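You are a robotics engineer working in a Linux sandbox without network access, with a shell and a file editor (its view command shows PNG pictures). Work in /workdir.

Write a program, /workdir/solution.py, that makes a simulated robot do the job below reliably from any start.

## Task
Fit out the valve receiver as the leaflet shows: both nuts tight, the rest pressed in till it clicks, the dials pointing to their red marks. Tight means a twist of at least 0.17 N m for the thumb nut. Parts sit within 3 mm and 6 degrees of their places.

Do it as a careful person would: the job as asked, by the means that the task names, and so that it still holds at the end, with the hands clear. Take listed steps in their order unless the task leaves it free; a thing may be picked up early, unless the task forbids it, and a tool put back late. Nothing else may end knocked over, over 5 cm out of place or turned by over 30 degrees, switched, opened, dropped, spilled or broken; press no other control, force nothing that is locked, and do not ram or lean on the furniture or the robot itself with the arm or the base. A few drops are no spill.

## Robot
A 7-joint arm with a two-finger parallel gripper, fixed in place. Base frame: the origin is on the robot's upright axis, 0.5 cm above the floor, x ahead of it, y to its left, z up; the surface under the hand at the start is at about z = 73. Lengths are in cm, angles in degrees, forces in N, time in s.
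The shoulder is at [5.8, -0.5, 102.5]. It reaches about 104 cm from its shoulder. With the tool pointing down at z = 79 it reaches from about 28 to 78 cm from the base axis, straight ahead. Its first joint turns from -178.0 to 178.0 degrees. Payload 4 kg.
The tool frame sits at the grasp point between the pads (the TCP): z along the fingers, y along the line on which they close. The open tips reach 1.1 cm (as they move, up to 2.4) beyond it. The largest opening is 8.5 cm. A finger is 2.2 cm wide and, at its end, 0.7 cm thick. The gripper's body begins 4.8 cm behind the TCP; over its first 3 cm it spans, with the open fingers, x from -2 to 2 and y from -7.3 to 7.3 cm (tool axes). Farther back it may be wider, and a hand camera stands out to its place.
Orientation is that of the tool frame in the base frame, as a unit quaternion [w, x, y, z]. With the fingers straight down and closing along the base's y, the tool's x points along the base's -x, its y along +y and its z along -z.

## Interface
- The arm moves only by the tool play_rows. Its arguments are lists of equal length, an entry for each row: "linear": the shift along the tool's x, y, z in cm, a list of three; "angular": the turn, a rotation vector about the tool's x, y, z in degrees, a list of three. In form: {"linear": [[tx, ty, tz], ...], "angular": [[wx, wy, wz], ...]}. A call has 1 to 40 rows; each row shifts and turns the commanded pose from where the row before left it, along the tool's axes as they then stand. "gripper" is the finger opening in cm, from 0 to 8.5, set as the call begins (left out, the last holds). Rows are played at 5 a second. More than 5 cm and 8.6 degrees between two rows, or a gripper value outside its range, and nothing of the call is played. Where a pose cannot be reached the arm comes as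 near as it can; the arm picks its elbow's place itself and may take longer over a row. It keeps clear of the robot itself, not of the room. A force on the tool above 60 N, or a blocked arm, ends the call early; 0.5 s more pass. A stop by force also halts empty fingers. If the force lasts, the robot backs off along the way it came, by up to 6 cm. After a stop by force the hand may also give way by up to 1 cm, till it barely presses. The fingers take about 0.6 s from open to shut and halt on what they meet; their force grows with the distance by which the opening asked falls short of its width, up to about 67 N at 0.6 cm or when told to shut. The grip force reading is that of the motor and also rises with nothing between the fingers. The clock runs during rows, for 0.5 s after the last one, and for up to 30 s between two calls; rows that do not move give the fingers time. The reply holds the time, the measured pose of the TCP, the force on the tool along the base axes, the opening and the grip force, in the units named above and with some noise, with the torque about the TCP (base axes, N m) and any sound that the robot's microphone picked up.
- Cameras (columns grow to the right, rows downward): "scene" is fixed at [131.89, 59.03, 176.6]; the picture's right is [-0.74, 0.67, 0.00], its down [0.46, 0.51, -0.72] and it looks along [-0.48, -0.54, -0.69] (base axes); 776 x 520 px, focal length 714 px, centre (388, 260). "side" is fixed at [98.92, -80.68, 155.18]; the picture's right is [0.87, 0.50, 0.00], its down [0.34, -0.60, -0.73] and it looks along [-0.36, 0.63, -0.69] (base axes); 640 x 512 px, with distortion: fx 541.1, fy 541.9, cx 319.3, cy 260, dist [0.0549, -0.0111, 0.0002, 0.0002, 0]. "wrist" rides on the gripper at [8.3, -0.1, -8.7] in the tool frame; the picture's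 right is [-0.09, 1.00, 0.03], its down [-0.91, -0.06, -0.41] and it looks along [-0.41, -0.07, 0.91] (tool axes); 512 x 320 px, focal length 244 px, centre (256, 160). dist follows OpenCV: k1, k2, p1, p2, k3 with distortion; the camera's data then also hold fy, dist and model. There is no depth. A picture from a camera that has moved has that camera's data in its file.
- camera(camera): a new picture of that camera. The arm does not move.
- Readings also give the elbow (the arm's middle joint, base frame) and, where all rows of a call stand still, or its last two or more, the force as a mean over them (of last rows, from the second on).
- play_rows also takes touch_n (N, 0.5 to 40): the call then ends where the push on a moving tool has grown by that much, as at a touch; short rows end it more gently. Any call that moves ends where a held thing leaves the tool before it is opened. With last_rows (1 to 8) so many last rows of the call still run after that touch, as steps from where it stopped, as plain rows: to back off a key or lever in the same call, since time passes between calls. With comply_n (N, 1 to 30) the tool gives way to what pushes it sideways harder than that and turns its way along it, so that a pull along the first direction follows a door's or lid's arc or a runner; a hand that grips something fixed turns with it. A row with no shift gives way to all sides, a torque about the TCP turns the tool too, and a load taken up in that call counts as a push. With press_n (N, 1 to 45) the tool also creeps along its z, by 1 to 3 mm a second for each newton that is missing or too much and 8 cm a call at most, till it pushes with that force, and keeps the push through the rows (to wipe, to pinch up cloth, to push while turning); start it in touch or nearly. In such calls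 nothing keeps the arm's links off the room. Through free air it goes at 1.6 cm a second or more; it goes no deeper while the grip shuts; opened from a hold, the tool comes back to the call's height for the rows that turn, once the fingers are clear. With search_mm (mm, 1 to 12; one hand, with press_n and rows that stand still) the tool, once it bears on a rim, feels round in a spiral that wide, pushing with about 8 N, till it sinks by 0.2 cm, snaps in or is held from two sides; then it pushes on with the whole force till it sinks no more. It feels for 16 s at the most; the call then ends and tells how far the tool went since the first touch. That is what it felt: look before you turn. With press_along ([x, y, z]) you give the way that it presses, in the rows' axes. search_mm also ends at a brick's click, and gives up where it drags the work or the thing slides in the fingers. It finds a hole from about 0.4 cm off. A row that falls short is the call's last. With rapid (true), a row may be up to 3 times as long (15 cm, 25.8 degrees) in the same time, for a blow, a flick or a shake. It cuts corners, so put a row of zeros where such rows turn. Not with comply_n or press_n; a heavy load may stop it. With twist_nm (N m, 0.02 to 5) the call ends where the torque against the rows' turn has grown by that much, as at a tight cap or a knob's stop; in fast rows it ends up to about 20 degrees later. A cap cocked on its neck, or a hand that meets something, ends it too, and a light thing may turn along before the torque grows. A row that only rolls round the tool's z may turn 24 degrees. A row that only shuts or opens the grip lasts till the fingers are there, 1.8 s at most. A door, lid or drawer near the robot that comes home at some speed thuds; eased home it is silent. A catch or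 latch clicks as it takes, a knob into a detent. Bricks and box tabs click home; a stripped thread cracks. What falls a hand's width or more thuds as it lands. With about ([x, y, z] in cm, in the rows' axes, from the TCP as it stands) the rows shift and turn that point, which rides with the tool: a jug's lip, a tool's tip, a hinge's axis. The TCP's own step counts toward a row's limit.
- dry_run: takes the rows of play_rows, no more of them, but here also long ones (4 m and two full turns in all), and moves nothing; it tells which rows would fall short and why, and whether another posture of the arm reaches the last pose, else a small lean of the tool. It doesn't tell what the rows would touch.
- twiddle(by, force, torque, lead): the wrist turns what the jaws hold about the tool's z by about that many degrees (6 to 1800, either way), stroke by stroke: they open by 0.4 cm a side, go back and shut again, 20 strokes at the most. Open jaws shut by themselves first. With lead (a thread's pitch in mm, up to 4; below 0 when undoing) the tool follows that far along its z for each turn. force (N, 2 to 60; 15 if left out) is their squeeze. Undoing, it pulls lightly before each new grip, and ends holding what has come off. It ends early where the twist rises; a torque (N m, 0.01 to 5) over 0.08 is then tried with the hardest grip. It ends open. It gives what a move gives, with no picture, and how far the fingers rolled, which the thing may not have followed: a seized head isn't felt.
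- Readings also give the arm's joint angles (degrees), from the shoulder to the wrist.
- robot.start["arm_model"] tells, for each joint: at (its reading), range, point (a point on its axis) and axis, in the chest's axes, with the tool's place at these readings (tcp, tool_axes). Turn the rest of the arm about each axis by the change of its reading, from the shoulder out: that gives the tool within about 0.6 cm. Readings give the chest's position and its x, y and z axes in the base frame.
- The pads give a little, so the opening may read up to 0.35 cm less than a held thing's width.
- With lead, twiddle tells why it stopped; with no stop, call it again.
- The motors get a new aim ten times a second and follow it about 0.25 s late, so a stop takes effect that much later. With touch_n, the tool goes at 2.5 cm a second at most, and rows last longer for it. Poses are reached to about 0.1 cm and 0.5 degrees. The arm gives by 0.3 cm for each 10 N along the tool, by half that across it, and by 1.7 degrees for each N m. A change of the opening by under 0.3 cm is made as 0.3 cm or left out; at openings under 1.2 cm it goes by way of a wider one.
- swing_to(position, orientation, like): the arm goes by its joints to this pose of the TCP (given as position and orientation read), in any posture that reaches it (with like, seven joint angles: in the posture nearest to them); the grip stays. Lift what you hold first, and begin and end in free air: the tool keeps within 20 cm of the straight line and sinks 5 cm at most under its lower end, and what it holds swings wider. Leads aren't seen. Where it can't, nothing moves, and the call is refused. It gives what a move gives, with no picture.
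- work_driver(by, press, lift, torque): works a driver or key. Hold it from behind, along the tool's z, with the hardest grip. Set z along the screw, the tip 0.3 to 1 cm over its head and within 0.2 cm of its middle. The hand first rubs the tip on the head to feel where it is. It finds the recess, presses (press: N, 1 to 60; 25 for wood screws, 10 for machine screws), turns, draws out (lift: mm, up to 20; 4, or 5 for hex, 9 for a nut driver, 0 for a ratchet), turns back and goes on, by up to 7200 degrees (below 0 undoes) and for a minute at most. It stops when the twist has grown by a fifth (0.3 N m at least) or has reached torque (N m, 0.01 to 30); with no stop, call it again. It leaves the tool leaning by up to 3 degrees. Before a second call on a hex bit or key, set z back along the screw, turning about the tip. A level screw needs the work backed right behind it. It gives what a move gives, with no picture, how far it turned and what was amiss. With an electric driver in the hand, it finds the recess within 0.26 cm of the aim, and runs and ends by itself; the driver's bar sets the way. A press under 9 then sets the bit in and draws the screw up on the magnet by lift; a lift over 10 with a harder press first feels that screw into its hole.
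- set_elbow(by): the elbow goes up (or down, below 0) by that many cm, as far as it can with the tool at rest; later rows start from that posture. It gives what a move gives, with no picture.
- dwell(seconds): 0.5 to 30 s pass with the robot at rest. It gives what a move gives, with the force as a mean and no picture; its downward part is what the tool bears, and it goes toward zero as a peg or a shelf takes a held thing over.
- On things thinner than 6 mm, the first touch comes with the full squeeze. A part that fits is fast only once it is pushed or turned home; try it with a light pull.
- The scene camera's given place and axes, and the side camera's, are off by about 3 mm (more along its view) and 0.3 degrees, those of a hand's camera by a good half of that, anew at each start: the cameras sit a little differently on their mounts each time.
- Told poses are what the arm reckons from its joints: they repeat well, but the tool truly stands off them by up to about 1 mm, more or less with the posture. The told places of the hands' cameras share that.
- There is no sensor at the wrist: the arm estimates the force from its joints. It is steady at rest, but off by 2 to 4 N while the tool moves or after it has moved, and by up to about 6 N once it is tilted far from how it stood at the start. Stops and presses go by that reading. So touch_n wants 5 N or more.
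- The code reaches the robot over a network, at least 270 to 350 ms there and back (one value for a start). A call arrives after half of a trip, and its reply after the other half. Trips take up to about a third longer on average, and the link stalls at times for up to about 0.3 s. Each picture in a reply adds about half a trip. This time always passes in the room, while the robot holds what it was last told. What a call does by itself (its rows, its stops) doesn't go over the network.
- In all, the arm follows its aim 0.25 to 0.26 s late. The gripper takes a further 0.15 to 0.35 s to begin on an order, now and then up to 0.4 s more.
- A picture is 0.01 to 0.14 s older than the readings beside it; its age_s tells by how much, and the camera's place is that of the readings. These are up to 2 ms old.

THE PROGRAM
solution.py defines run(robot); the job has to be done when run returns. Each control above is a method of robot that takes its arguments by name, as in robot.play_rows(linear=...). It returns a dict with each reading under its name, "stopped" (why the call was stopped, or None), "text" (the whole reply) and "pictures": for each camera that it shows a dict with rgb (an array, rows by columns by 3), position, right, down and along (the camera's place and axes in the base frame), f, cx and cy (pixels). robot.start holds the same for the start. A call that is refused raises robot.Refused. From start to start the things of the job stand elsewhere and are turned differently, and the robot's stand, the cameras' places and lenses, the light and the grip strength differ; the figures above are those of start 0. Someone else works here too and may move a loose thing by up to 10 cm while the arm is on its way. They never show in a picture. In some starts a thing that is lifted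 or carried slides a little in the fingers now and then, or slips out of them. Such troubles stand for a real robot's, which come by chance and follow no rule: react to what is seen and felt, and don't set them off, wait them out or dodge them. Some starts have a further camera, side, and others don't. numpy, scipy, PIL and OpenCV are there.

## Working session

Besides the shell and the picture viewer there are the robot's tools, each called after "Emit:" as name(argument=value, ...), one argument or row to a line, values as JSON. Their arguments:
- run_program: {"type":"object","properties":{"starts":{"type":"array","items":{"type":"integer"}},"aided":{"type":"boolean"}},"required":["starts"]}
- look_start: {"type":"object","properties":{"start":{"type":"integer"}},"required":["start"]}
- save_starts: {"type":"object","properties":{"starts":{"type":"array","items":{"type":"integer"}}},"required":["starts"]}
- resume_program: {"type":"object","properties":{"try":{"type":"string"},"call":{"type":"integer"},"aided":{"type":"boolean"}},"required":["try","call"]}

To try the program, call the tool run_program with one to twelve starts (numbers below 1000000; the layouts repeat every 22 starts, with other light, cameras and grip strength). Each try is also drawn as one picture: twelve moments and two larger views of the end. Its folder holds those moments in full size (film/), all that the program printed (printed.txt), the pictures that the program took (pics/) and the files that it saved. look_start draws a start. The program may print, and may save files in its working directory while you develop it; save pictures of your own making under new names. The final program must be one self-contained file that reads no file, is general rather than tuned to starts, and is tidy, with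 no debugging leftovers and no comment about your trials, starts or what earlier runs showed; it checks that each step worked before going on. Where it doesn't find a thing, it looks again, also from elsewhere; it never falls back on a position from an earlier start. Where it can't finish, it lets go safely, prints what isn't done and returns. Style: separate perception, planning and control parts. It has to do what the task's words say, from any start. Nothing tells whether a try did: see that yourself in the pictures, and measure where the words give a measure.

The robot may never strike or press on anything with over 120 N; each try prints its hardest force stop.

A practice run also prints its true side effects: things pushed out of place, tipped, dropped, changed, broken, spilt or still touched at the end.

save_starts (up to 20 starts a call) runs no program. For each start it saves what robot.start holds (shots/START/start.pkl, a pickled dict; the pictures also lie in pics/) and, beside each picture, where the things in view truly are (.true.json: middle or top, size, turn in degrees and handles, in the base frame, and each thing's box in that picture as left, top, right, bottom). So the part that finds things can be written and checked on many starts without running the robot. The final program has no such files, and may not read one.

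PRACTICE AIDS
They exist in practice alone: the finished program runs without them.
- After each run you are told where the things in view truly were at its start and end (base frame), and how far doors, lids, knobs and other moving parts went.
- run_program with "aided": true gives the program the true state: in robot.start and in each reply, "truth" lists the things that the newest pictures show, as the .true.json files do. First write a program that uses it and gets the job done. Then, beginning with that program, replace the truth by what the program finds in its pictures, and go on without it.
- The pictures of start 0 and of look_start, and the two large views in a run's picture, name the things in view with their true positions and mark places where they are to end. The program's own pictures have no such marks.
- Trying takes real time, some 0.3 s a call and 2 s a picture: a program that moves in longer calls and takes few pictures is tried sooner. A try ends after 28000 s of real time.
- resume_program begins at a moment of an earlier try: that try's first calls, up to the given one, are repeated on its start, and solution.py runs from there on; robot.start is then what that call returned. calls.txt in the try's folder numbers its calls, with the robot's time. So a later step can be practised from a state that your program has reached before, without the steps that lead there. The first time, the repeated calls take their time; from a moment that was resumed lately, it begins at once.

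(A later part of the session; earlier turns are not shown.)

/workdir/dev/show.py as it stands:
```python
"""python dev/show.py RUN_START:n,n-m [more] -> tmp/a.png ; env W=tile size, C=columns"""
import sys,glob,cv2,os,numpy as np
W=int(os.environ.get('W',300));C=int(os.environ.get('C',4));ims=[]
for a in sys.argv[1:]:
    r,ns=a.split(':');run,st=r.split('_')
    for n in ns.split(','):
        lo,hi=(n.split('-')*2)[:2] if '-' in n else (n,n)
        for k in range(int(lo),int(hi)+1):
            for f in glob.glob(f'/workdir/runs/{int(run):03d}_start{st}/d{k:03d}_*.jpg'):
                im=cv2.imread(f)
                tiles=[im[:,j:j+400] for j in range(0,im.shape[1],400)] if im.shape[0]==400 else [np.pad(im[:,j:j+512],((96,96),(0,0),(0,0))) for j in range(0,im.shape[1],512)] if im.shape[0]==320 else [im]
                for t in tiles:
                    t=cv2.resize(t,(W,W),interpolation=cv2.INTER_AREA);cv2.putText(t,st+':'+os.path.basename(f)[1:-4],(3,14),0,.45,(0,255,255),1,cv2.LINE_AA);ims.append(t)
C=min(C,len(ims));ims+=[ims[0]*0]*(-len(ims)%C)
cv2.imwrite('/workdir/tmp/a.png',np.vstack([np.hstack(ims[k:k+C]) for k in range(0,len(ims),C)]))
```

```bash
cd /workdir && cat src/55_transfers.py src/58_groping.py
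```

```text
# ======================================================================================
# Planning: how to hold a part so that it can be both taken and put in its place
# ======================================================================================

# By how much the fingers may open beyond a part's width, with the room wanted round them and the cost.
CLEARANCES = [(0.45, 0.0, 1.5), (0.9, 0.15, 0.5), (1.8, 0.35, 0.0)]
# How far the finger tips reach past the middle of a pinch, and how far to its side the pads stand.
PAD_PLACES = np.array([(1.3, 0), (0.9, 0), *product((0.6, 0.35, 0.1), (0, -0.4, 0.4, -0.75, 0.75)), (-0.15, 0)])
RELAY_COST = 1.0
HOVER = 3.0


def fits_in_hand(points, shifts, width):
    """For each shift of some points in the tool frame, whether they can come in from ahead without meeting the hand."""
    low, high = hand_blocks(width).swapaxes(0, 1)
    sideways = np.abs(points[:, 1:2])
    point, block = np.nonzero((sideways > low[:, 1] + 0.1) & (sideways < high[:, 1] + 0.5) & (points[:, 2:] < high[:, 2] + 0.5))
    x, _, z = np.moveaxis(points[point] + shifts[:, None], -1, 0)
    return ~((x > low[block, 0]) & (x < high[block, 0]) & (z < high[block, 2])).any(1)


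class Grips:
    """Ways to hold a part: tool poses in its frame, and the pinches' middles in the tool frame."""

    def __init__(self, tools, contacts, widths, waisted, costs, period):
        self.tools, self.contacts, self.widths, self.costs = tools, contacts, widths, costs
        self.waisted = waisted    # whether the part is wider elsewhere than between the pads
        self.twins = [Pose(turn(Z * angle)) for angle in range(0, 360, period or 15)]

    @classmethod
    def along(cls, part, lines, down, leans, period):
        """Grips that close along lines (pinch, axis, cost), with the tool leaning about each."""
        columns, skin = [], part.shape.skin(0.4)[0]
        depths, sides = PAD_PLACES.T
        for pinch, axis, cost in lines:
            point = pinch.point * part.shape.scale
            offsets = part.shape.cloud - point
            along = offsets @ axis
            near = along[dot(offsets, offsets) - along ** 2 < 1.1]
            width, middle = round(np.ptp(near) + 0.05, 1), (near.min() + near.max()) / 2
            if width > 8.0:
                continue
            wider = offsets[np.abs(along - middle) > width / 2 + 0.04][::3]
            contacts = np.c_[sides, 0 * sides, tip_reach(width) - depths]
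            costs = cost + 0.7 * (1.3 - depths) ** 2 + 0.5 * np.abs(sides)
            for ahead in turn(np.outer(leans, axis)) @ unit(down - axis * (axis @ down)):
                R = np.c_[np.cross(axis, ahead), axis, ahead]
                x, _, z = (wider @ R).T[..., None]
                good = ~((np.abs(x + sides) < 1.1) & (z < depths) & (z > depths - 3.75)).any(0)
                good &= bool(pinch.axes) | (depths + 0.55 * abs(ahead[2]) > 0.3)
                good[good] = fits_in_hand((skin - point - axis * middle) @ R, contacts[good], width)
                columns.append([np.asarray(column)[good] for column in (
                    [R] * len(good), point + axis * middle - contacts @ R.T, contacts, [width] * len(good),
                    [len(wider) > 0] * len(good), costs)])
        R, t, *others = map(np.concatenate, zip(*columns))
        return cls(Poses(R, t), *others, period)

    @classmethod
    def firm(cls, part, roll, camera):
        """The grips in which a part stays as it is. Those in which it hides its foot from the camera cost more."""
        fan = [level(roll + angle) for angle in range(0, part.kind.period or 15, 15)]
        lines = [(pinch, axis, pinch.cost)
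                 for pinch in part.kind.pinches if np.isfinite(pinch.cost) for axis in pinch.axes or fan]
        leans = [0] + [side * a for a in (12, 24, 35, 45, 55, 65, 78, 90, 105, 120, 140, 180) for side in (1, -1)]
        grips = cls.along(part, lines, -Z, leans, part.kind.period)
        eyes = grips.tools(camera[None])[:, 0]
        if part.kind in VALVES:
            grips.costs += 0.6 * np.clip((55 - angle_between(eyes, Z)) / 20, 0, 1)
        if part.kind is HORN:
            grips.costs += 1.5 * part.shape.hides(np.tile(-1.2 * X, (len(eyes), 1)), eyes) * (eyes[:, 2] > 4)
        return grips

    @classmethod
    def makeshift(cls, part):
        """Grips from any side, for getting a part out of an awkward place; it may turn in them."""
        lines = []
        for pinch, angle, tilt in product(part.kind.pinches, range(0, 360, 15), (0, -14, 14, -28, 28)):
            axis = unit(level(angle) + Z * np.tan(np.radians(tilt))) @ part.pose.R
            skew = np.arccos(min(np.abs(np.array(pinch.axes) @ axis).max() if pinch.axes else norm(axis[:2]), 1))
            if skew < 0.3 or part.kind is not HORN:
                lines.append((pinch, axis, 1 + 1.5 * skew + min(pinch.cost, 1.5)))
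        return cls.along(part, lines, -part.pose.R[2], (0, -14, 14, -28, 28, -45, 45, -60, 60), 360)

    @classmethod
    def atop(cls, part):
        """The ways of setting the tips of the shut fingers on a part's top."""
        spins, leans = np.array(list(product(range(0, 360, 15), range(-48, 49, 12)))).T
        R, nothing = turn(np.outer(spins, Z)) @ turn(np.outer(180 + leans, Y)), np.zeros(len(leans))
        contacts = np.outer(-np.sign(leans), X) + Z * tip_reach(0)
        return cls(Poses(R, Z * part.shape.bounds[1] - dot(R, contacts[:, None])), contacts, nothing, nothing > 0, nothing, 360)

    @classmethod
    def present(cls, part, hold):
        """The one grip in which a part is being held."""
        return cls(Poses.of([hold.pose.inverse]), hold.contact[None], np.array([round(hold.width, 1)]),
                   np.ptp(hold.pose(part.shape.vertices), axis=0)[1:2] > hold.width + 0.4, np.zeros(1), part.kind.period)


def backed(tool, distance):
    return tool.shifted(-distance * tool.axis)


def way_out(tool):
    """The way up that slides the pads along themselves."""
    return unit(Z - tool.R[:, 1] * tool.R[2, 1])


def roll_of(part, hold):
    """The heading, in a part's own frame, of the line across it that is to be level while it lies."""
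    if hold:
        return heading(hold.pose.R[1])
    return heading(np.cross(part.pose.R[2], Z)) if abs(part.pose.axis[2]) < 0.9 else 0


@dataclass
class Stance:
    """Where the hand takes or leaves a part, and how far it may open there."""
    cost: float
    part: Pose = None
    hold: Hold = None
    wrist_way: int = 0
    opening: float = 0.0
    back: float = 0.0     # how far the hand has to draw back along its fingers before it can rise
    direct: bool = True

    def __bool__(self):
        return bool(np.isfinite(self.cost))

    @property
    def tool(self):
        return self.part @ self.hold.pose.inverse


class Site:
    """A place of a part, and what each of the wanted grips costs there."""

    def __init__(self, room, part, pose, grips, lean_cost, wanted=True):
        self.room, self.pose, self.grips = room, pose, grips
        self.tools = Poses.of([pose @ twin @ grips.tools for twin in grips.twins])
        self.widths = np.tile(grips.widths, len(grips.twins))
        self.around = room.close_up(pose(part.shape.middle))
        self.itself = Relief(lambda grid: 0 * grid[..., 2], pose(part.shape.cloud), pose(part.shape.middle), 9, 0.1)
        leans, tilts = angle_between(self.tools.axis, -Z), self.tools.R[:, 2, 1]
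        possible = np.resize(wanted, len(leans)) & (leans < 92) & (np.abs(tilts) < 0.6)
        self.all_costs = np.where(possible, lean_cost * (leans / 45) ** 2 + 6 * tilts ** 2, np.inf)
        for tool in part.tried:
            self.all_costs += 2 * np.exp(-3 * ((self.tools.R - tool.R) ** 2).sum((1, 2)) - norm(self.tools.t - tool.t) / 2)
        self.ways, (self.openings, self.backs) = np.zeros(len(leans), int), np.zeros((2, len(leans)))
        for more_costs in (self.posture_costs, self.pad_costs, self.body_costs, self.approach_costs):
            chosen = np.flatnonzero(np.isfinite(self.all_costs))
            for width in set(self.widths[chosen]):
                group = chosen[self.widths[chosen] == width]
                for batch in np.array_split(group, len(group) // 500 + 1):
                    self.all_costs[batch] += more_costs(batch, width)
        self.costs = self.all_costs.reshape(len(grips.twins), -1).min(0)

    def posture_costs(self, batch, _):
        low, high = (self.room.arm.postures(self.tools[batch].shifted(Z * height)) for height in (0, HOVER))
        costs = np.where(np.abs(high - low).max(-1) < 40, np.maximum(strain(low), strain(high)), np.inf)
        self.ways[batch] = costs.argmin(0)
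        return np.where(self.room.arm_gaps(low[0]) > 0.5, costs.min(0), np.inf)

    def pad_costs(self, batch, width):
        tools, costs = self.tools[batch], np.full(len(batch), np.inf)
        gaps = self.around.gaps(tools(hand_points(width)[0]), 0.0)
        fitting = np.flatnonzero(gaps > 0.08)
        for extra, margin, cost in CLEARANCES:
            opening = min(round(width + extra, 2), 8.5)
            fitting = fitting[self.around.gaps(tools[fitting](hand_points(opening)[0]), margin) > 0.08]
            costs[fitting], self.openings[batch[fitting]] = cost, opening
        return costs + 2 * np.maximum(0.3 - gaps, 0)

    def body_costs(self, batch, width):
        points = self.tools[batch](hand_points(min(round(width + 0.9, 1), 8.5))[1])
        cramped = self.room.relief.gaps(points, 1.0) < 0.7
        self.openings[batch[cramped]] = np.minimum(self.openings[batch[cramped]], width + 0.9)
        return np.where(self.room.relief.gaps(points, 0.4) > 0.2, 0.8 * cramped, np.inf)

    def approach_costs(self, batch, width):
        """Where the part overhangs the hand, that has to come in along its fingers."""
        costs, (pads, body) = np.full(len(batch), np.inf), hand_points(min(round(width + 0.9, 1), 8.5))
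        for back in (0, 1.5, 3, 5):
            left = np.flatnonzero(np.isinf(costs))
            tools, waisted = backed(self.tools[batch[left]], back), self.grips.waisted[batch[left] % len(self.grips.costs)]
            clear = (self.itself.gaps(tools(body), 0.1) > 0.2) & ~(waisted & (self.itself.gaps(tools(pads), 0.2) < 0))
            if back:
                clear &= (self.around.gaps(tools(pads), 0.0) > 0.08) & (self.room.relief.gaps(tools(body), 0.4) > 0.2)
                self.openings[batch[left]] = np.minimum(self.openings[batch[left]], width + 0.9)
            costs[left[clear]], self.backs[batch[left]] = 0.5 * np.sqrt(back), back
        return costs

    def stance(self, index, cost):
        grips = self.grips
        twin, grip = divmod(index, len(grips.costs))
        hold = Hold(grips.tools[grip].inverse, grips.contacts[grip], grips.widths[grip], grips.costs[grip])
        return Stance(cost, self.pose @ grips.twins[twin], hold, self.ways[index], self.openings[index], self.backs[index])

    def best(self, other_costs=0.0):
        """The stance for the grip that costs least, together with what it costs elsewhere."""
        costs = self.grips.costs + self.costs + other_costs
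        grip = costs.argmin()
        return self.stance(self.all_costs[grip::len(costs)].argmin() * len(costs) + grip, costs[grip])


class Planner:
    """Plans the way of one part to its seat: straight there, or by a place where it is laid down and taken anew."""

    def __init__(self, arm, camera, bench, part, hold=None):
        self.bench, self.part, self.seat = bench, part, bench.seat(part)
        self.room = Room(arm, bench, part)
        self.hold, self.roll = hold, roll_of(part, hold)
        self.firm = Grips.firm(part, self.roll, camera)
        self.lying = turn(part.kind.rests[0]) @ turn(Z * -self.roll * part.kind.is_round)
        self.lean_cost = 4 if part.kind is NUT else 1
        self.goal = self.site(self.seat, self.firm, self.lean_cost)

    def site(self, pose, grips, lean_cost=0.5, wanted=True):
        return Site(self.room, self.part, pose, grips, lean_cost, wanted)

    def free_spots(self, count):
        """Level places in easy reach with much room round them; for a part that can roll, on the board if possible."""
        bench, shoulder = self.bench, self.room.arm.shoulder
        grid = bench.board(level_grid((0, -6, 0), (42, 18), 1.0)).reshape(-1, 3)
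        grid[:, 2] = bench.ground(grid)
        size = self.part.shape.radius + 1
        rings = grid[:, None] + circle(size, 12)
        even = (np.ptp(bench.ground(rings), axis=1) < 0.1) & bench.on_table(grid[:, None] + circle(size + 6, 12)).all(1)
        scores = sum(self.room.relief.gaps(grid[:, None], size + margin) > -height
                     for margin, height in ((0, 0.1), (1.5, 0.1), (3, 1), (5, 2), (8, 4), (12, 8)))
        scores = np.where(even & (self.room.relief.gaps(grid[:, None], size - 0.5) > -0.1), scores, -np.inf)
        scores += 3 * self.part.kind.is_round * (grid[:, 2] > bench.table) - np.abs(norm((grid - shoulder)[:, :2]) - 52) / 5
        return strongest([find for find in zip(scores, grid) if np.isfinite(find[0])], 8, count)

    def rated(self, poses, extra=0.0):
        """Poses, each with the cost of getting the part from there to its seat."""
        wanted = self.firm.costs + self.goal.costs < self.goal.best().cost + 6
        costs = [self.site(pose, self.firm, wanted=wanted).best(self.goal.costs).cost + extra for pose in poses]
        return sorted(zip(costs, poses), key=first)

    @cached_property
    def relays(self):
        """Rated poses in which the part may be laid down on its way."""
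        return self.rated(self.laid_out(np.eye(3) if self.part.kind in (TRANSFORMER, NUT, DIAL) else self.lying))

    @cached_property
    def holders(self):
        """Rated poses in those of the board's holders in which there is room for the part."""
        body = self.part.shape.cloud[self.part.shape.cloud[:, 2] > 0.3]
        return self.rated([pose for pose in self.bench.holders(self.part.kind)
                           if self.room.close_up(pose.t).gaps(pose(body), 0.1) > -0.35], 1.5)

    def detours(self):
        """Worse poses to leave the part in: tipped, so that it drops into a relay's pose, or halfway turned over."""
        tips = turn([0 * Z] + [level(side) * tip for tip in (25, 45) for side in range(0, 360, 45)])
        detours = [(cost + 6 * (1 - R[2, 2]), self.grounded(R @ pose.R, pose(self.part.shape.middle)).shifted(Z * 0.7))
                   for cost, pose in self.relays[:8] for R in tips]
        return detours + [(8, pose.shifted(Z * 0.3)) for pose in self.laid_out(self.lying) if self.part.pose.axis[2] < -0.8]

    def grounded(self, R, spot):
        """The pose with these axes in which the part touches the ground at a spot."""
        pose = Pose(R, spot) @ Pose(t=-self.part.shape.middle)
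        return pose.shifted(Z * (self.bench.ground(spot) - pose(self.part.shape.vertices)[:, 2].min()))

    def laid_out(self, rest):
        """Poses at free places in which the part is turned as in this rest, with any heading."""
        return [self.grounded(R @ rest, spot) for spot in self.free_spots(4) for R in turn(np.outer(range(0, 360, 30), Z))]

    def by_relay(self, relays, grips, costs_so_far, to_beat):
        """The best site for laying the part down and the cost of going on from there, if it beats a cost."""
        best = None
        for onward, pose in sorted(relays, key=first):
            if onward + (grips.costs + costs_so_far).min() / 2 + 0.3 >= to_beat:
                break
            site = self.site(pose, grips, wanted=np.isfinite(costs_so_far))
            cost = onward + site.best(costs_so_far).cost / 2
            if cost < to_beat:
                best, to_beat = site, cost
        return best, to_beat

    def taking(self, aside=False):
        """The stance for taking the part, to its seat or only aside."""
        def better(source, relays):
            relay, cost = self.by_relay(relays, source.grips, source.costs, best.cost - RELAY_COST)
            log('   relay %.1f' % cost, relay and relay.pose.t, relay and relay.pose.R[2], source is firm)  #dbg
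            return replace(source.best(relay.costs), cost=cost + RELAY_COST, direct=False) if relay else best

        firm = self.site(self.part.pose, self.firm)
        best = Stance(np.inf) if aside else firm.best(self.goal.costs)
        if best.cost > 4:
            best = better(firm, self.relays + self.holders)
        if best.cost < 5.5:
            return best
        makeshift = self.site(self.part.pose, Grips.makeshift(self.part))
        best = better(makeshift, self.relays)
        if not best and (anyhow := firm.best() or makeshift.best()):
            detours = self.detours()
            best = better(firm, detours) or better(makeshift, detours) or replace(anyhow, direct=False)
        return best

    def seating(self, taken):
        """The stance for putting the part into its seat as it is held, unless it had better be taken anew."""
        def best(hold):
            return self.site(self.seat, Grips.present(self.part, hold), self.lean_cost).best(self.hold.cost)

        stance, change = best(self.hold), self.hold.pose @ taken.hold.pose.inverse
        if not taken.direct:
            return stance if stance.cost < 4 else Stance(np.inf)
        as_planned = norm(change(self.hold.contact) - self.hold.contact) < 0.4 and norm(turn_vector(change.R)) < 6
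        return best(taken.hold) if as_planned and not stance else stance

    def laying_down(self, anyhow):
        """The stance for laying the held part down: well for taking it again, or just as it hangs."""
        def best(relays, drops, holders=()):
            for drop in drops:
                raised = [*holders, *((cost, pose.shifted(Z * drop)) for cost, pose in relays)]
                if site := self.by_relay(raised, Grips.present(self.part, self.hold), np.zeros(1), np.inf)[0]:
                    return site.best()
            return Stance(np.inf)

        if anyhow:
            return best([(0, pose) for pose in self.laid_out(self.part.pose.R)], (0, 0.3, 0.8, 2))
        return best(self.relays, (0, 0.3), self.holders if np.isfinite(self.hold.cost) else ()) or best(self.detours(), (0, 0.3))

    def raking(self):
        """How the shut fingers can push the part to a better place: their pose, the wrist way and the shift; or None."""
        part, options = self.part, []
        body = part.pose(part.shape.skin(0.3)[0])
        scene = Relief(self.room.ground, np.vstack([self.room.points, part.pose(part.shape.cloud)]), part.middle, 16, 0.1)
        for way, length in product(map(level, range(0, 360, 20)), (1.5, 3, 6, 9)):
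            end, path = part.middle + way * length, body + way * np.arange(0.5, length + 0.1, 0.5)[:, None, None]
            if self.room.close_up(part.middle).gaps(path, 0.0).min() > -0.4 and self.bench.on_table(end + way * 6):
                ease = min(self.site(part.pose.shifted(way * length), self.firm).best().cost, 8)
                options.append((ease + max(norm((end - self.room.arm.shoulder)[:2]) - 65, 0) / 2 - length / 10, way * length))
        return next(filter(None, (self.push(body, scene, shift) for _, shift in sorted(options, key=first))), None)

    def push(self, body, scene, shift):
        """The pose and wrist way from which the shut fingers can give the part a shift, and their own shift; or None."""
        room, middle, way, (pads, rest) = self.room, self.part.middle, unit(shift), hand_points(0)
        R = np.array([turn(level(side) * lean) @ turn(Z * roll) @ turn(Y * 180) for lean in (0, 20, 35, 50, 62, 72)
                      for side in range(0, 360 if lean else 1, 20) for roll in range(0, 360, 30)])
        tips, height = Poses(R, np.zeros((len(R), 3)))(pads), np.ptp(body[:, 2])
        low = tips[..., 2] - tips[..., 2].min(1, keepdims=True) < height
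        noses = (tips * low[..., None]).sum(1) / low.sum(1, keepdims=True)
        behind = np.where(low, (tips - noses[:, None]) @ way, 0).max(1) + ((middle - body) @ way).max() + 0.5
        places = middle - noses - np.outer(behind, way)
        places[:, 2] = body[:, 2].min() - tips[..., 2].min(1)
        lifts = np.maximum(0.25 - scene.gaps(tips + places[:, None], 0.1), 0.25)
        start, halfway, end = (Poses(R, places + np.outer(lifts, Z) + (shift + way / 2) * share) for share in (0, 0.5, 1))
        before, after = room.arm.postures(start), room.arm.postures(end)
        clear = (lifts < 0.6 * height) & (room.arm_gaps(before[0]) > 0.5) & (np.abs(after - before).max(-1) < 60)
        for tools in (start, halfway, end):
            clear &= (room.close_up(middle).gaps(tools(pads), 0.0) > 0.1) & (room.relief.gaps(tools(rest), 0.4) > 0.3)
        costs = np.where(clear, np.maximum(strain(before), strain(after)) + 2 * lifts + R[:, 2, 2], np.inf)
        wrist_way, index = np.unravel_index(costs.argmin(), costs.shape)
        return (start[index], wrist_way, shift + way / 2) if np.isfinite(costs.min()) else None

    def pushing(self):
        """The stance for pressing on the part in its seat with shut fingers."""
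        return replace(self.site(self.seat, Grips.atop(self.part), 2).best(), opening=0)

    def stroke(self):
        """The stance at which the longest easy stroke for turning a seated nut begins, and its angle."""
        site, twins = self.goal, len(self.firm.twins)
        costs = site.all_costs.reshape(twins, -1)
        joints = self.room.arm.postures(site.tools)[site.ways, np.arange(len(site.ways))].reshape(twins, -1, 7)
        smooth = np.abs(joints - np.roll(joints, 1, 0)).max(-1) < 35
        best, worst = (np.inf, 0, 0), costs
        for steps in range(1, 12):
            worst = np.where(np.roll(smooth, steps - 1, 0), np.maximum(worst, np.roll(costs, steps, 0)), np.inf)
            total = worst / 3 + self.firm.costs + 5 * np.abs(self.firm.contacts[:, 0]) + 14 / steps
            best = min(best, (total.min(), total.argmin(), steps))
        cost, index, steps = best
        return site.stance(index, cost), 15 * steps


ENTERED = 0.2    # how far a part has to sink to count as in its holes


class Groping:
    """Chooses where to try next for holes that a part has missed.

    A spot is a shift along the camera's line of sight, one across it, and a turn.
    """
    SPOTS = np.moveaxis(np.mgrid[-20:21, -12:13, -12:13], 0, -1) * [0.025, 0.025, 1]

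    def __init__(self, kind, along):
        spread = 0.1, 0.05, 3.5 if kind in VALVES else 0.5 * kind.play + 0.01
        self.chances = (1 + ((self.SPOTS - X * along) / spread) ** 2 / 3).prod(-1) ** -2
        self.slack = np.array([0.09, 0.09, 1.5 * kind.play + 0.01])
        self.drifts, self.heights = [], {}

    def missed(self, aimed, reached, height):
        """Notes a try: where it was aimed, and where and how low the part got when it was pressed."""
        self.drifts.append(reached - aimed)
        self.heights[tuple(aimed)] = height
        for spot in (aimed, reached):
            self.chances *= 1 - 0.6 * np.exp(-norm((self.SPOTS - spot) / self.slack) ** 4)

    def next_spot(self, surface):
        """A spot where the part turns out to have sunk below the surface, or else the likeliest one."""
        lowest = min(self.heights, key=self.heights.get)
        if self.heights[lowest] < surface - ENTERED:
            return np.array(lowest)
        likeliest = gaussian_filter(self.chances, self.slack / [0.05, 0.05, 2]).argmax()
        return self.SPOTS.reshape(-1, 3)[likeliest] - np.mean(self.drifts, 0) / 2
```

```bash
cd /workdir && python dev/brief.py 18_8 | cut -c1-420 | tail -32; echo; python dev/brief.py 18_0 | cut -c1-420 | grep -i conden
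```

```text
transformer#1 c46 t63: d002 q0.86; direct 1.2/0; S1.2/1; P1; no[-0.05 0.01 0.42]; d008
transformer#2 c79 t161: d009 q0.85; !in seat [0.01 -0.02 0.29];
thumb nut#1 c85 t171: d010 q0.56; direct 0.3/0; S0.4/3; P1; no[-0.01 0.03 0.42]; d016
thumb nut#2 c114 t232: d017 q0.81; !in seat [-0.04 0.04 0.48]; stroke 1.8 165/1; NUT 15x sum 1963 last [(9, 0.32), (13, 0.61), (7, 0.56)]; d018
thumb nut#1 c209 t457: d019 q0.79; direct 0.8/8; S0.6/3; P1; no[0.02 0.08 0.39]; d025
thumb nut#2 c237 t516: d026 q0.72; !in seat [-0.01 0.05 0.65]; stroke 2.2 165/12; NUT 16x sum 1972 last [(20, 0.4), (10, 0.59), (9, 0.45)]; d027
condenser#1 c342 t762: d028 q0.77; relay 5.5/0; L0.0;
condenser#2 c364 t822: d031 q0.79; direct 2.8/45; S2.1/45; REFUSED; P3(h0.01 [-0.18 -0.01 0.]); CLICK12; d037
condenser#1 c403 t910: d038 q0.88; relay 5.5/0; SLID; L0.2;
condenser#2 c426 t977: d041 q1.09; direct 2.8/45; S2.0/44; P2(h0.08 [-0.27 -0. 0.]); CLICK12; d047
dial#1 c461 t1052: d048 q1.09; direct 0.5/24; S0.4/24; P1; CLICK20; d053
dial#2 c495 t1135: !dial error 1.5;
dial#1 c501 t1146: d055 q1.01; direct 1.0/12; S0.2/13; P1; CLICK12; d060
dial#2 c531 t1213: !dial error -0.4;
pilot light#1 c539 t1228: d062 q0.59; relay 5.7/5; L0.5;
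pilot light#2 c561 t1292: d065 q0.70; direct 3.2/38; S2.8/45; REFUSED; P8(h-0.04 [-0.12 0.02 0.]); CAB(0.1 0.1 0.0 -0.4 s0.24); no[-0.12 0.19 0.21]; L0.6; TROUBLE it did not go home;
pilot light#3 c631 t1458: d072 q0.69; direct 2.4/51; S1.6/34; P1; CLICK55; d077
orange coil#1 c661 t1532: d078 q0.93; relay 6.1/30; L0.3;
orange coil#2 c686 t1597: CAB(-0.0 -0.5 -0.2 -0.0 s0.33); d081 q1.07; direct 3.8/45; S2.4/45; REFUSED; CAB(0.1 0.5 0.0 0.1 s0.53); P14(h0.12 [-0.08 -0.01 -3.]); S3.9/44; P14(h0.04 [-0.05 0.11 0.]); no[0.29 0.06 0.73]; L0.6; P6(h0.09 [-0.15 0.01 0.]); TROUBLE it did not go home;
orange coil#3 c844 t2029: d094 q0.92; direct 0.0/0; S0.0/2; P2(h0.14 [-0.11 0.04 0.]); CLICK12; d100
green coil#1 c878 t2109: d101 q0.80; direct 0.1/0; S0.1/1; REFUSED; P14(h-0.05 [0.09 -0.09 0.]); S0.1/2; REFUSED; P1; CLICK12; d109
gold valve#1 c969 t2338: d110 q0.63; direct 1.7/41; S1.3/44; REFUSED; P2(h0.11 [-0.15 -0.02 0.]); CLICK45; d116
red valve#1 c1017 t2439: d117 q0.51; direct 1.8/60; S0.9/34; REFUSED; P1; CLICK30; d122
silver valve#1 c1060 t2535: d123 q0.70; direct 2.1/59; S1.3/25; L0.8; TROUBLE no clear way for the arm;
silver valve#2 c1092 t2617: d126 q0.76; direct 1.8/61; S0.9/23; P1; CLICK30; d131
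horn#1 c1130 t2712: d132 q0.59; direct 2.5/12; S2.4/13; P1; no[0.89 -0.08 0.43]; L0.6; P1; TROUBLE it did not go home;
horn#2 c1176 t2836: d140 lost; d141s lost; d142s lost; d143s lost; TROUBLE it is nowhere to be seen;
horn#5 c1279 t3022: d144s q0.57; CAB(-0.0 -0.0 0.0 0.1 s0.08); !cabinet lost; d146 lost; d147s lost; d148s q0.39; CAB(-0.2 -0.2 0.1 -0.0 s0.06); !cabinet lost; d150 lost; d151s lost; d152s lost; d153s lost; TROUBLE it is nowhere to be seen;
horn#8 c1457 t3392: d154s q0.44; CAB(0.0 -0.2 0.3 -0.0 s0.14); !cabinet lost; d156 lost; d157s lost; d158s q0.34; !aim failed True; d159 lost; d160s lost; d161s lost; d162s lost; TROUBLE it is nowhere to be seen;
horn#11 c1617 t3714: d163s lost; d164s q0.41; CAB(0.1 0.0 0.1 -0.3 s0.09); !cabinet lost; d166 lost; d167s lost; d168s q0.32; CAB(0.0 -0.1 -0.0 0.3 s0.14); !cabinet lost; d170 lost; d171s lost; d172s q0.45; CAB(0.1 -0.2 0.1 -0.3 s0.09); !cabinet lost; d174 lost; TROUBLE it is not where it seemed to be;
horn#12 c1790 t4081: d175s lost; d176s lost;

condenser#1 c719 t1425: d031 q0.61; TROUBLE there is no way to take it;
condenser#1 c726 t1439: d032 q0.80; relay 2.6/0; SLID; L0.0 anyhow; HEARD thud;
condenser#2 c745 t1490: d035s q0.56; d036 q0.86; relay 0.6/0; L0.2 anyhow;
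condenser#3 c774 t1561: d039 q0.92; relay 0.8/0; L0.0 anyhow;
condenser#4 c797 t1629: d042 q0.88; relay 7.1/14; L1.1;
condenser#5 c820 t1695: d045 q1.01; direct 2.8/45; S2.1/46; REFUSED; P2(h0.07 [-0.23 -0.04 0.]); CLICK; d051
condenser#4 c854 t1769: d052 q0.89; relay 0.6/0; L0.3 anyhow;
condenser#5 c877 t1821: d055 q0.90; relay 0.6/0; L0.5 anyhow;
condenser#6 c900 t1878: CAB(-0.0 0.4 0.1 0.3 s0.35); d058 q0.96; relay 0.6/0; L0.3 anyhow;
condenser#7 c923 t1932: CAB(-0.0 -0.5 -0.2 -0.2 s0.4); d061 q0.84; relay 0.9/0; L0.2 anyhow;
condenser#8 c946 t1997: d064 q0.95; relay 0.8/0; L0.5 anyhow;
condenser#9 c970 t2054: CAB(-0.2 0.4 0.1 0.6 s0.35); d067 q1.01; relay 1.1/0; L0.3 anyhow;
condenser#10 c993 t2108: d070 q0.95; relay 0.9/0; L0.5 anyhow;
condenser#11 c1016 t2155: CAB(0.3 -0.1 -0.0 -0.8 s0.32); d073 q0.92; relay 1.2/0; L0.4 anyhow;
condenser#12 c1039 t2207: d076 q0.94; relay 1.0/0; L0.2 anyhow;
condenser#13 c1062 t2257: d079 q0.95; relay 0.6/0; L0.4 anyhow;
condenser#14 c1085 t2309: d082 q0.91; relay 5.2/55; TROUBLE no clear way for the arm;
condenser#15 c1098 t2333: d083 q1.00; relay 6.0/55; L0.8 anyhow; REFUSED;
condenser#16 c1123 t2404: d086 q0.86; relay 4.7/55; L1.2 anyhow;
condenser#17 c1148 t2467: d089 q0.97; relay 0.2/0; L0.5 anyhow;
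condenser#18 c1171 t2520: d092 q0.88; relay 0.9/0; L0.0 anyhow;
condenser#19 c1194 t2572: d095 q0.88; relay 0.6/0; L0.3 anyhow;
condenser#20 c1217 t2620: d098 q0.98; relay 0.9/0; L0.4 anyhow;
condenser#21 c1240 t2678: d101 q1.01; relay 0.7/3; L0.6 anyhow;
```

```bash
cd /workdir && grep -n "horn" runs/018_start8/log.txt | head -3; awk '/horn/{f=1} f' runs/018_start8/log.txt | head -70 | cut -c1-220; W=512 C=3 python dev/show.py 18_8:132-140
```

```text
37:   horn q 0.60 true-est [-0.05  0.02 -0.41] tilt 0/0 yaw -179.0/91
46:neighbour horn 0.66
1581:== horn attempt 1 call 1130 t 2712 cpu 120 wall 4475
   horn q 0.60 true-est [-0.05  0.02 -0.41] tilt 0/0 yaw -179.0/91
== transformer attempt 1 call 46 t 63 cpu 18 wall 106
   . 47 81.2 swing {} p [77.41, 20.26, 97.26] F [-1.4, 1.2, -0.5] T [-0.22, -0.11, 0.07] g 8.53 0.0 q [21, 38, 1, 94, -60, -11, 49] 
   . 48 84.6 swing {} p [49.33, 41.8, 98.19] F [-1.3, -0.2, 0.8] T [-0.1, 0.17, 0.22] g 8.53 0.1 q [69, 36, 0, 107, -88, -58, 43] 
   . 49 92.6 play_ {'n': 18, 'd': [-16.34, -0.92, 7.48], 'touch_n': 12} p [49.49, 41.91, 80.14] F [-0.1, 0.2, 0.8] T [-0.11, 0.37, 0.09] g 8.53 0.1 q [71, 60, 2, 106, -75, -60, 17] 
   . 51 95.4 play_ {'n': 7, 'd': [16.39, 0.88, -7.38]} p [49.54, 41.75, 98.14] F [0.9, 0.6, -0.4] T [-0.15, 0.21, 0.19] g 8.53 0.0 q [70, 37, 0, 107, -88, -57, 44] 
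   . 52 96.5 swing {} p [49.33, 41.81, 98.18] F [-0.5, -0.5, 1.2] T [0.01, 0.3, 0.27] g 8.53 0.1 q [70, 36, 0, 107, -88, -57, 43] 
   . 53 104.6 play_ {'n': 18, 'd': [-16.34, -0.91, 7.46], 'touch_n': 12} p [49.42, 41.9, 80.14] F [-1.5, -0.4, 1.3] T [-0.15, 0.21, 0.28] g 8.53 0.0 q [71, 60, 2, 106, -75, -59, 17] 
board [-0.06  0.19  0.08] support 0.49
neighbour horn 0.66
refit 0.87 search 0.87
tumbled 0.87
d002_inspect_transformer q 0.86 true-est [-0.08  0.06  0.07] tilt 0/0 yaw -83.0/-83
plan direct 1.2 lean 0.0 [0.   0.   2.26] 4.9 transformer back 0.0
   . 55 111.0 play_ {'n': 2, 'd': [0.0, 0.0, 0.0], 'gripper': 4.9} p [49.41, 41.88, 80.15] F [-1.48, -0.33, 1.28] T [-0.14, 0.21, 0.26] g 4.93 0.1 q [71, 60, 2, 106, -75, -59, 17] 
   . 56 113.0 play_ {'n': 5, 'd': [11.81, 0.6, -5.4]} p [49.31, 41.85, 93.18] F [-0.7, -0.2, 0.4] T [0.05, 0.2, 0.28] g 4.93 0.1 q [71, 42, 2, 108, -84, -57, 35] 
   . 57 114.5 play_ {'n': 3, 'd': [5.44, 0.27, -2.51]} p [49.28, 41.9, 99.17] F [0.0, -0.2, -1.0] T [-0.12, -0.04, 0.13] g 4.93 0.0 q [70, 35, 1, 106, -90, -57, 46] 
   . 58 119.2 swing {} p [49.79, 70.58, 97.81] F [-1.7, 1.1, 1.3] T [-0.36, -0.01, -0.06] g 4.93 0.4 q [54, 47, -1, 70, -42, 15, 51] 
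   . 59 123.9 swing {} p [58.8, 42.29, 91.6] F [-0.3, 0.7, 0.0] T [-0.07, 0.11, 0.04] g 4.93 0.1 q [39, 59, 1, 34, -1, 87, 59] 
   . 60 128.5 play_ {'n': 10, 'd': [0.03, -0.02, 9.0], 'touch_n': 12} p [58.76, 42.3, 82.59] F [-0.7, 1.0, 0.4] T [-0.08, -0.03, 0.05] g 4.93 0.2 q [39, 63, 0, 42, 0, 75, 59] 
hover shift [-0.06 -0.12  0.  ]
d003_hover_transformer q 1.01 true-est [-0.02  0.18  0.07] tilt 0/0 yaw -83.0/-83
   . 62 131.5 play_ {'n': 8, 'd': [-0.06, -0.05, 2.99], 'touch_n': 7} p [58.67, 42.21, 79.58] F [-0.1, -0.4, 1.0] T [0.05, 0.07, 0.09] g 4.93 0.0 q [39, 64, 0, 45, 0, 71, 58] 
   . 63 133.4 play_ {'n': 2, 'd': [0.0, 0.0, 0.0], 'gripper': 0.0} p [58.68, 42.21, 79.62] F [-0.49, -0.27, 0.85] T [-0.17, 0.27, 0.13] g 3.17 94.3 q [39, 64, 0, 45, 0, 71, 58] 
width 3.17 for 3.1 arrived True
   . 64 135.6 play_ {'n': 7, 'd': [-0.02, 0.01, -3.0], 'touch_n': 25} p [58.76, 42.19, 82.67] F [0.8, -0.5, -2.1] T [0.26, 0.17, 0.02] g 3.17 94.5 q [39, 62, 0, 43, 0, 74, 58] 
hold q 0.61 [0.06 0.   0.03] [ 0.15 -0.92 -0.08] other 0.63 [0.07 0.   0.09] [ 0.16 -1.74 -0.17] 
d004_lifted_transformer q 0.61 true-est [-0.03  0.05  0.04] tilt 0/1 yaw -83.0/-83
seating 1.2 lean 1.0
   . 66 138.5 play_ {'n': 5, 'd': [-0.1, 0.05, -13.0]} p [58.69, 42.17, 95.59] F [-1.3, 0.8, -0.8] T [-0.11, 0.02, 0.11] g 3.17 94.3 q [39, 59, 0, 26, 0, 95, 58] 
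   . 67 140.5 swing {} p [68.1, 23.87, 90.87] F [0.2, -1.1, -1.5] T [0.27, 0.09, 0.05] g 3.17 93.8 q [21, 58, 0, 37, 0, 86, 68] 
   . 68 142.7 play_ {'n': 3, 'd': [0.05, 0.06, 2.94], 'touch_n': 12} p [68.12, 24.01, 87.91] F [0.3, 0.8, -1.9] T [-0.07, 0.24, 0.04] g 3.17 94.1 q [21, 59, 0, 40, 0, 82, 67] 
hold q 0.72 [ 0.08 -0.02  0.04] [ 0.18 -0.94  0.2 ] other 0.78 [ 0.11 -0.02  0.1 ] [ 0.18 -2.59  0.04] 
cabinet [-0.03  0.19  0.1 ] [ 0.23  0.06 -0.29] support 0.32 share 0.23
d005_seat_transformer q 0.71 true-est [0.05 0.01 0.04] tilt 1/1 yaw -92.0/-92
   . 70 144.8 play_ {'n': 1, 'd': [0.07, 0.04, 0.39]} p [68.14, 24.0, 87.59] F [0.6, -0.6, -2.1] T [0.28, 0.22, -0.01] g 3.17 94.2 q [20, 59, -1, 42, 0, 80, 67] 
hold q 0.69 [ 0.08 -0.01  0.04] [-0.12 -0.98 -0.1 ] other 0.73 [ 0.12 -0.01  0.1 ] [-0.13 -2.89 -0.13] 
cabinet [ 0.01 -0.03 -0.14] [ 0.3  -0.16 -0.08] support 0.33 share 0.24
d006_seat_transformer q 0.62 true-est [0.01 0.07 0.07] tilt 1/1 yaw -92.0/-92
   . 72 147.3 play_ {'n': 2, 'd': [0.0, 0.0, 0.77]} p [68.12, 24.03, 86.78] F [-0.7, -0.8, -1.4] T [0.04, 0.32, -0.02] g 3.17 94.2 q [20, 59, -1, 42, 0, 80, 67] 
   . 73 152.6 play_ {'n': 21, 'd': [-0.05, 0.01, 2.18], 'touch_n': 11} p [68.1, 24.05, 85.29] F [-1.8, -0.2, 1.2] T [0.03, -0.08, -0.06] g 3.17 93.8 q [20, 60, -1, 44, 0, 77, 67] {'stopped': 'stopped in row 21: the force
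poke [0. 0. 0.] [-0.03  0.04 -1.28] [-0.03  0.04 -1.28] elev 63
   . 74 154.6 play_ {'n': 6, 'd': [-0.03, -0.07, -0.0], 'press_n': 10} p [68.09, 24.04, 85.26] F [-3.69, -0.61, 7.48] T [-0.08, -0.31, -0.01] g 3.17 94.8 q [20, 60, -1, 45, 0, 76, 67] 
pressed 10 [ 0.    0.01 -0.03] [ 0.08 -0.24  0.08] [-1.89 -0.41  6.28] lead [-0.07 -0.03  0.   -0.   -0.   -0.  ]
   . 75 156.7 play_ {'n': 6, 'd': [0.02, 0.04, 0.0], 'press_n': 3} p [68.14, 24.03, 85.34] F [-1.75, -0.39, 0.52] T [-0.02, -0.07, 0.02] g 3.17 94.4 q [20, 60, -1, 43, 0, 78, 67] 
NO CLICK [0.01 0.01 0.05] [0.17 0.32 0.08]
eased [ 0.03 -0.05  0.45] [   0.15   -0.14 -179.77]
hold q 0.71 [-0.07 -0.   -0.04] [ 0.13 -0.09  0.26] other 0.73 [-0.18 -0.01 -0.12] [0.16 4.41 0.08] 
cabinet [0.02 0.01 0.06] [ 0.14 -0.11  0.05] support 0.30 share 0.23
noclick misfit [-0.05  0.01  0.42] [  0.11  -0.47 179.89]
d007_noclick_transformer q 0.67 true-est [0.05 0.1  0.  ] tilt 2/1 yaw -92.0/-92
   . 77 159.3 play_ {'n': 2, 'd': [0.0, 0.0, 0.0], 'gripper': 5.1} p [68.13, 24.04, 85.33] F [-0.92, 0.15, 0.06] T [0.09, 0.03, 0.06] g 5.15 0.0 q [20, 60, -1, 43, 0, 78, 67] 
   . 78 160.9 play_ {'n': 4, 'd': [0.03, -0.0, -3.0]} p [68.13, 24.07, 88.29] F [-0.5, 0.6, 0.3] T [0.0, -0.03, -0.1] g 5.15 0.0 q [20, 59, -1, 40, 0, 82, 67] 
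cabinet [0.01 0.03 0.08] [-0.47 -0.13  0.09] support 0.34 share 0.34
d008_done_transformer q 0.52 true-est [-0.05  0.1  -0.2 ] tilt 0/1 yaw -92.0/-92
== transformer attempt 2 call 79 t 161 cpu 25 wall 255
   . 80 163.3 play_ {'n': 2, 'd': [0.03, -0.07, -3.0]} p [68.18, 24.05, 91.32] F [0.1, 1.9, -0.3] T [-0.3, 0.13, -0.07] g 5.15 0.1 q [20, 58, -1, 36, 0, 87, 67] 
   . 81 164.9 swing {} p [68.44, 22.16, 92.47] F [0.2, 0.3, -0.2] T [0.14, 0.13, 0.11] g 5.15 0.1 q [16, 56, -1, 39, -5, 85, 77] 
   . 83 168.7 swing {} p [67.55, 16.13, 91.63] F [-0.3, 0.2, -0.6] T [0.08, 0.06, 0.01] g 5.15 0.0 q [-7, 57, 0, 60, -50, 80, 49] 
   . 84 170.8 play_ {'n': 3, 'd': [-0.87, 2.03, 1.94], 'touch_n': 12} p [67.51, 16.23, 88.76] F [-1.5, 0.5, 1.6] T [-0.27, 0.01, -0.04] g 5.15 0.1 q [-7, 58, -1, 62, -50, 77, 52] 
cabinet [-0.07  0.01  0.05] [ 0.04 -0.73  0.22] support 0.40 share 0.46
refit 0.95 search 1.12
d009_inspect_transformer q 0.85 true-est [ 0.   -0.01 -0.19] tilt 0/0 yaw -92.0/88
!in seat [ 0.01 -0.02  0.29]
== thumb nut attempt 1 call 85 t 171 cpu 26 wall 268
   . 86 173.7 play_ {'n': 3, 'd': [1.8, -4.22, -3.86]} p [67.53, 16.23, 94.79] F [0.9, 2.4, -1.5] T [-0.03, 0.17, 0.17] g 5.15 0.1 q [-7, 54, -1, 60, -49, 81, 47] 
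   . 87 177.6 swing {} p [45.42, 39.74, 89.22] F [0.8, 1.0, 0.4] T [-0.06, 0.17, 0.01] g 5.15 0.1 q [43, 48, 0, 62, -3, 79, -8] 
   . 88 182.2 play_ {'n': 10, 'd': [1.48, 0.32, 8.89], 'touch_n': 12} p [45.39, 39.74, 80.16] F [0.0, -0.5, -0.5] T [0.19, -0.05, 0.0] g 5.15 0.1 q [43, 54, 0, 68, -3, 67, -9] 
   . 90 184.1 play_ {'n': 3, 'd': [-0.97, -0.19, -5.92]} p [45.45, 39.76, 86.25] F [0.4, 0.6, -0.9] T [0.01, 0.17, -0.03] g 5.15 0.1 q [43, 50, 0, 65, -3, 74, -9] 
   . 91 188.7 swing {} p [47.41, 40.86, 86.49] F [0.1, 0.2, -0.2] T [0.02, 0.16, -0.06] g 5.15 0.0 q [55, 55, -2, 58, 23, 81, 61] 
```

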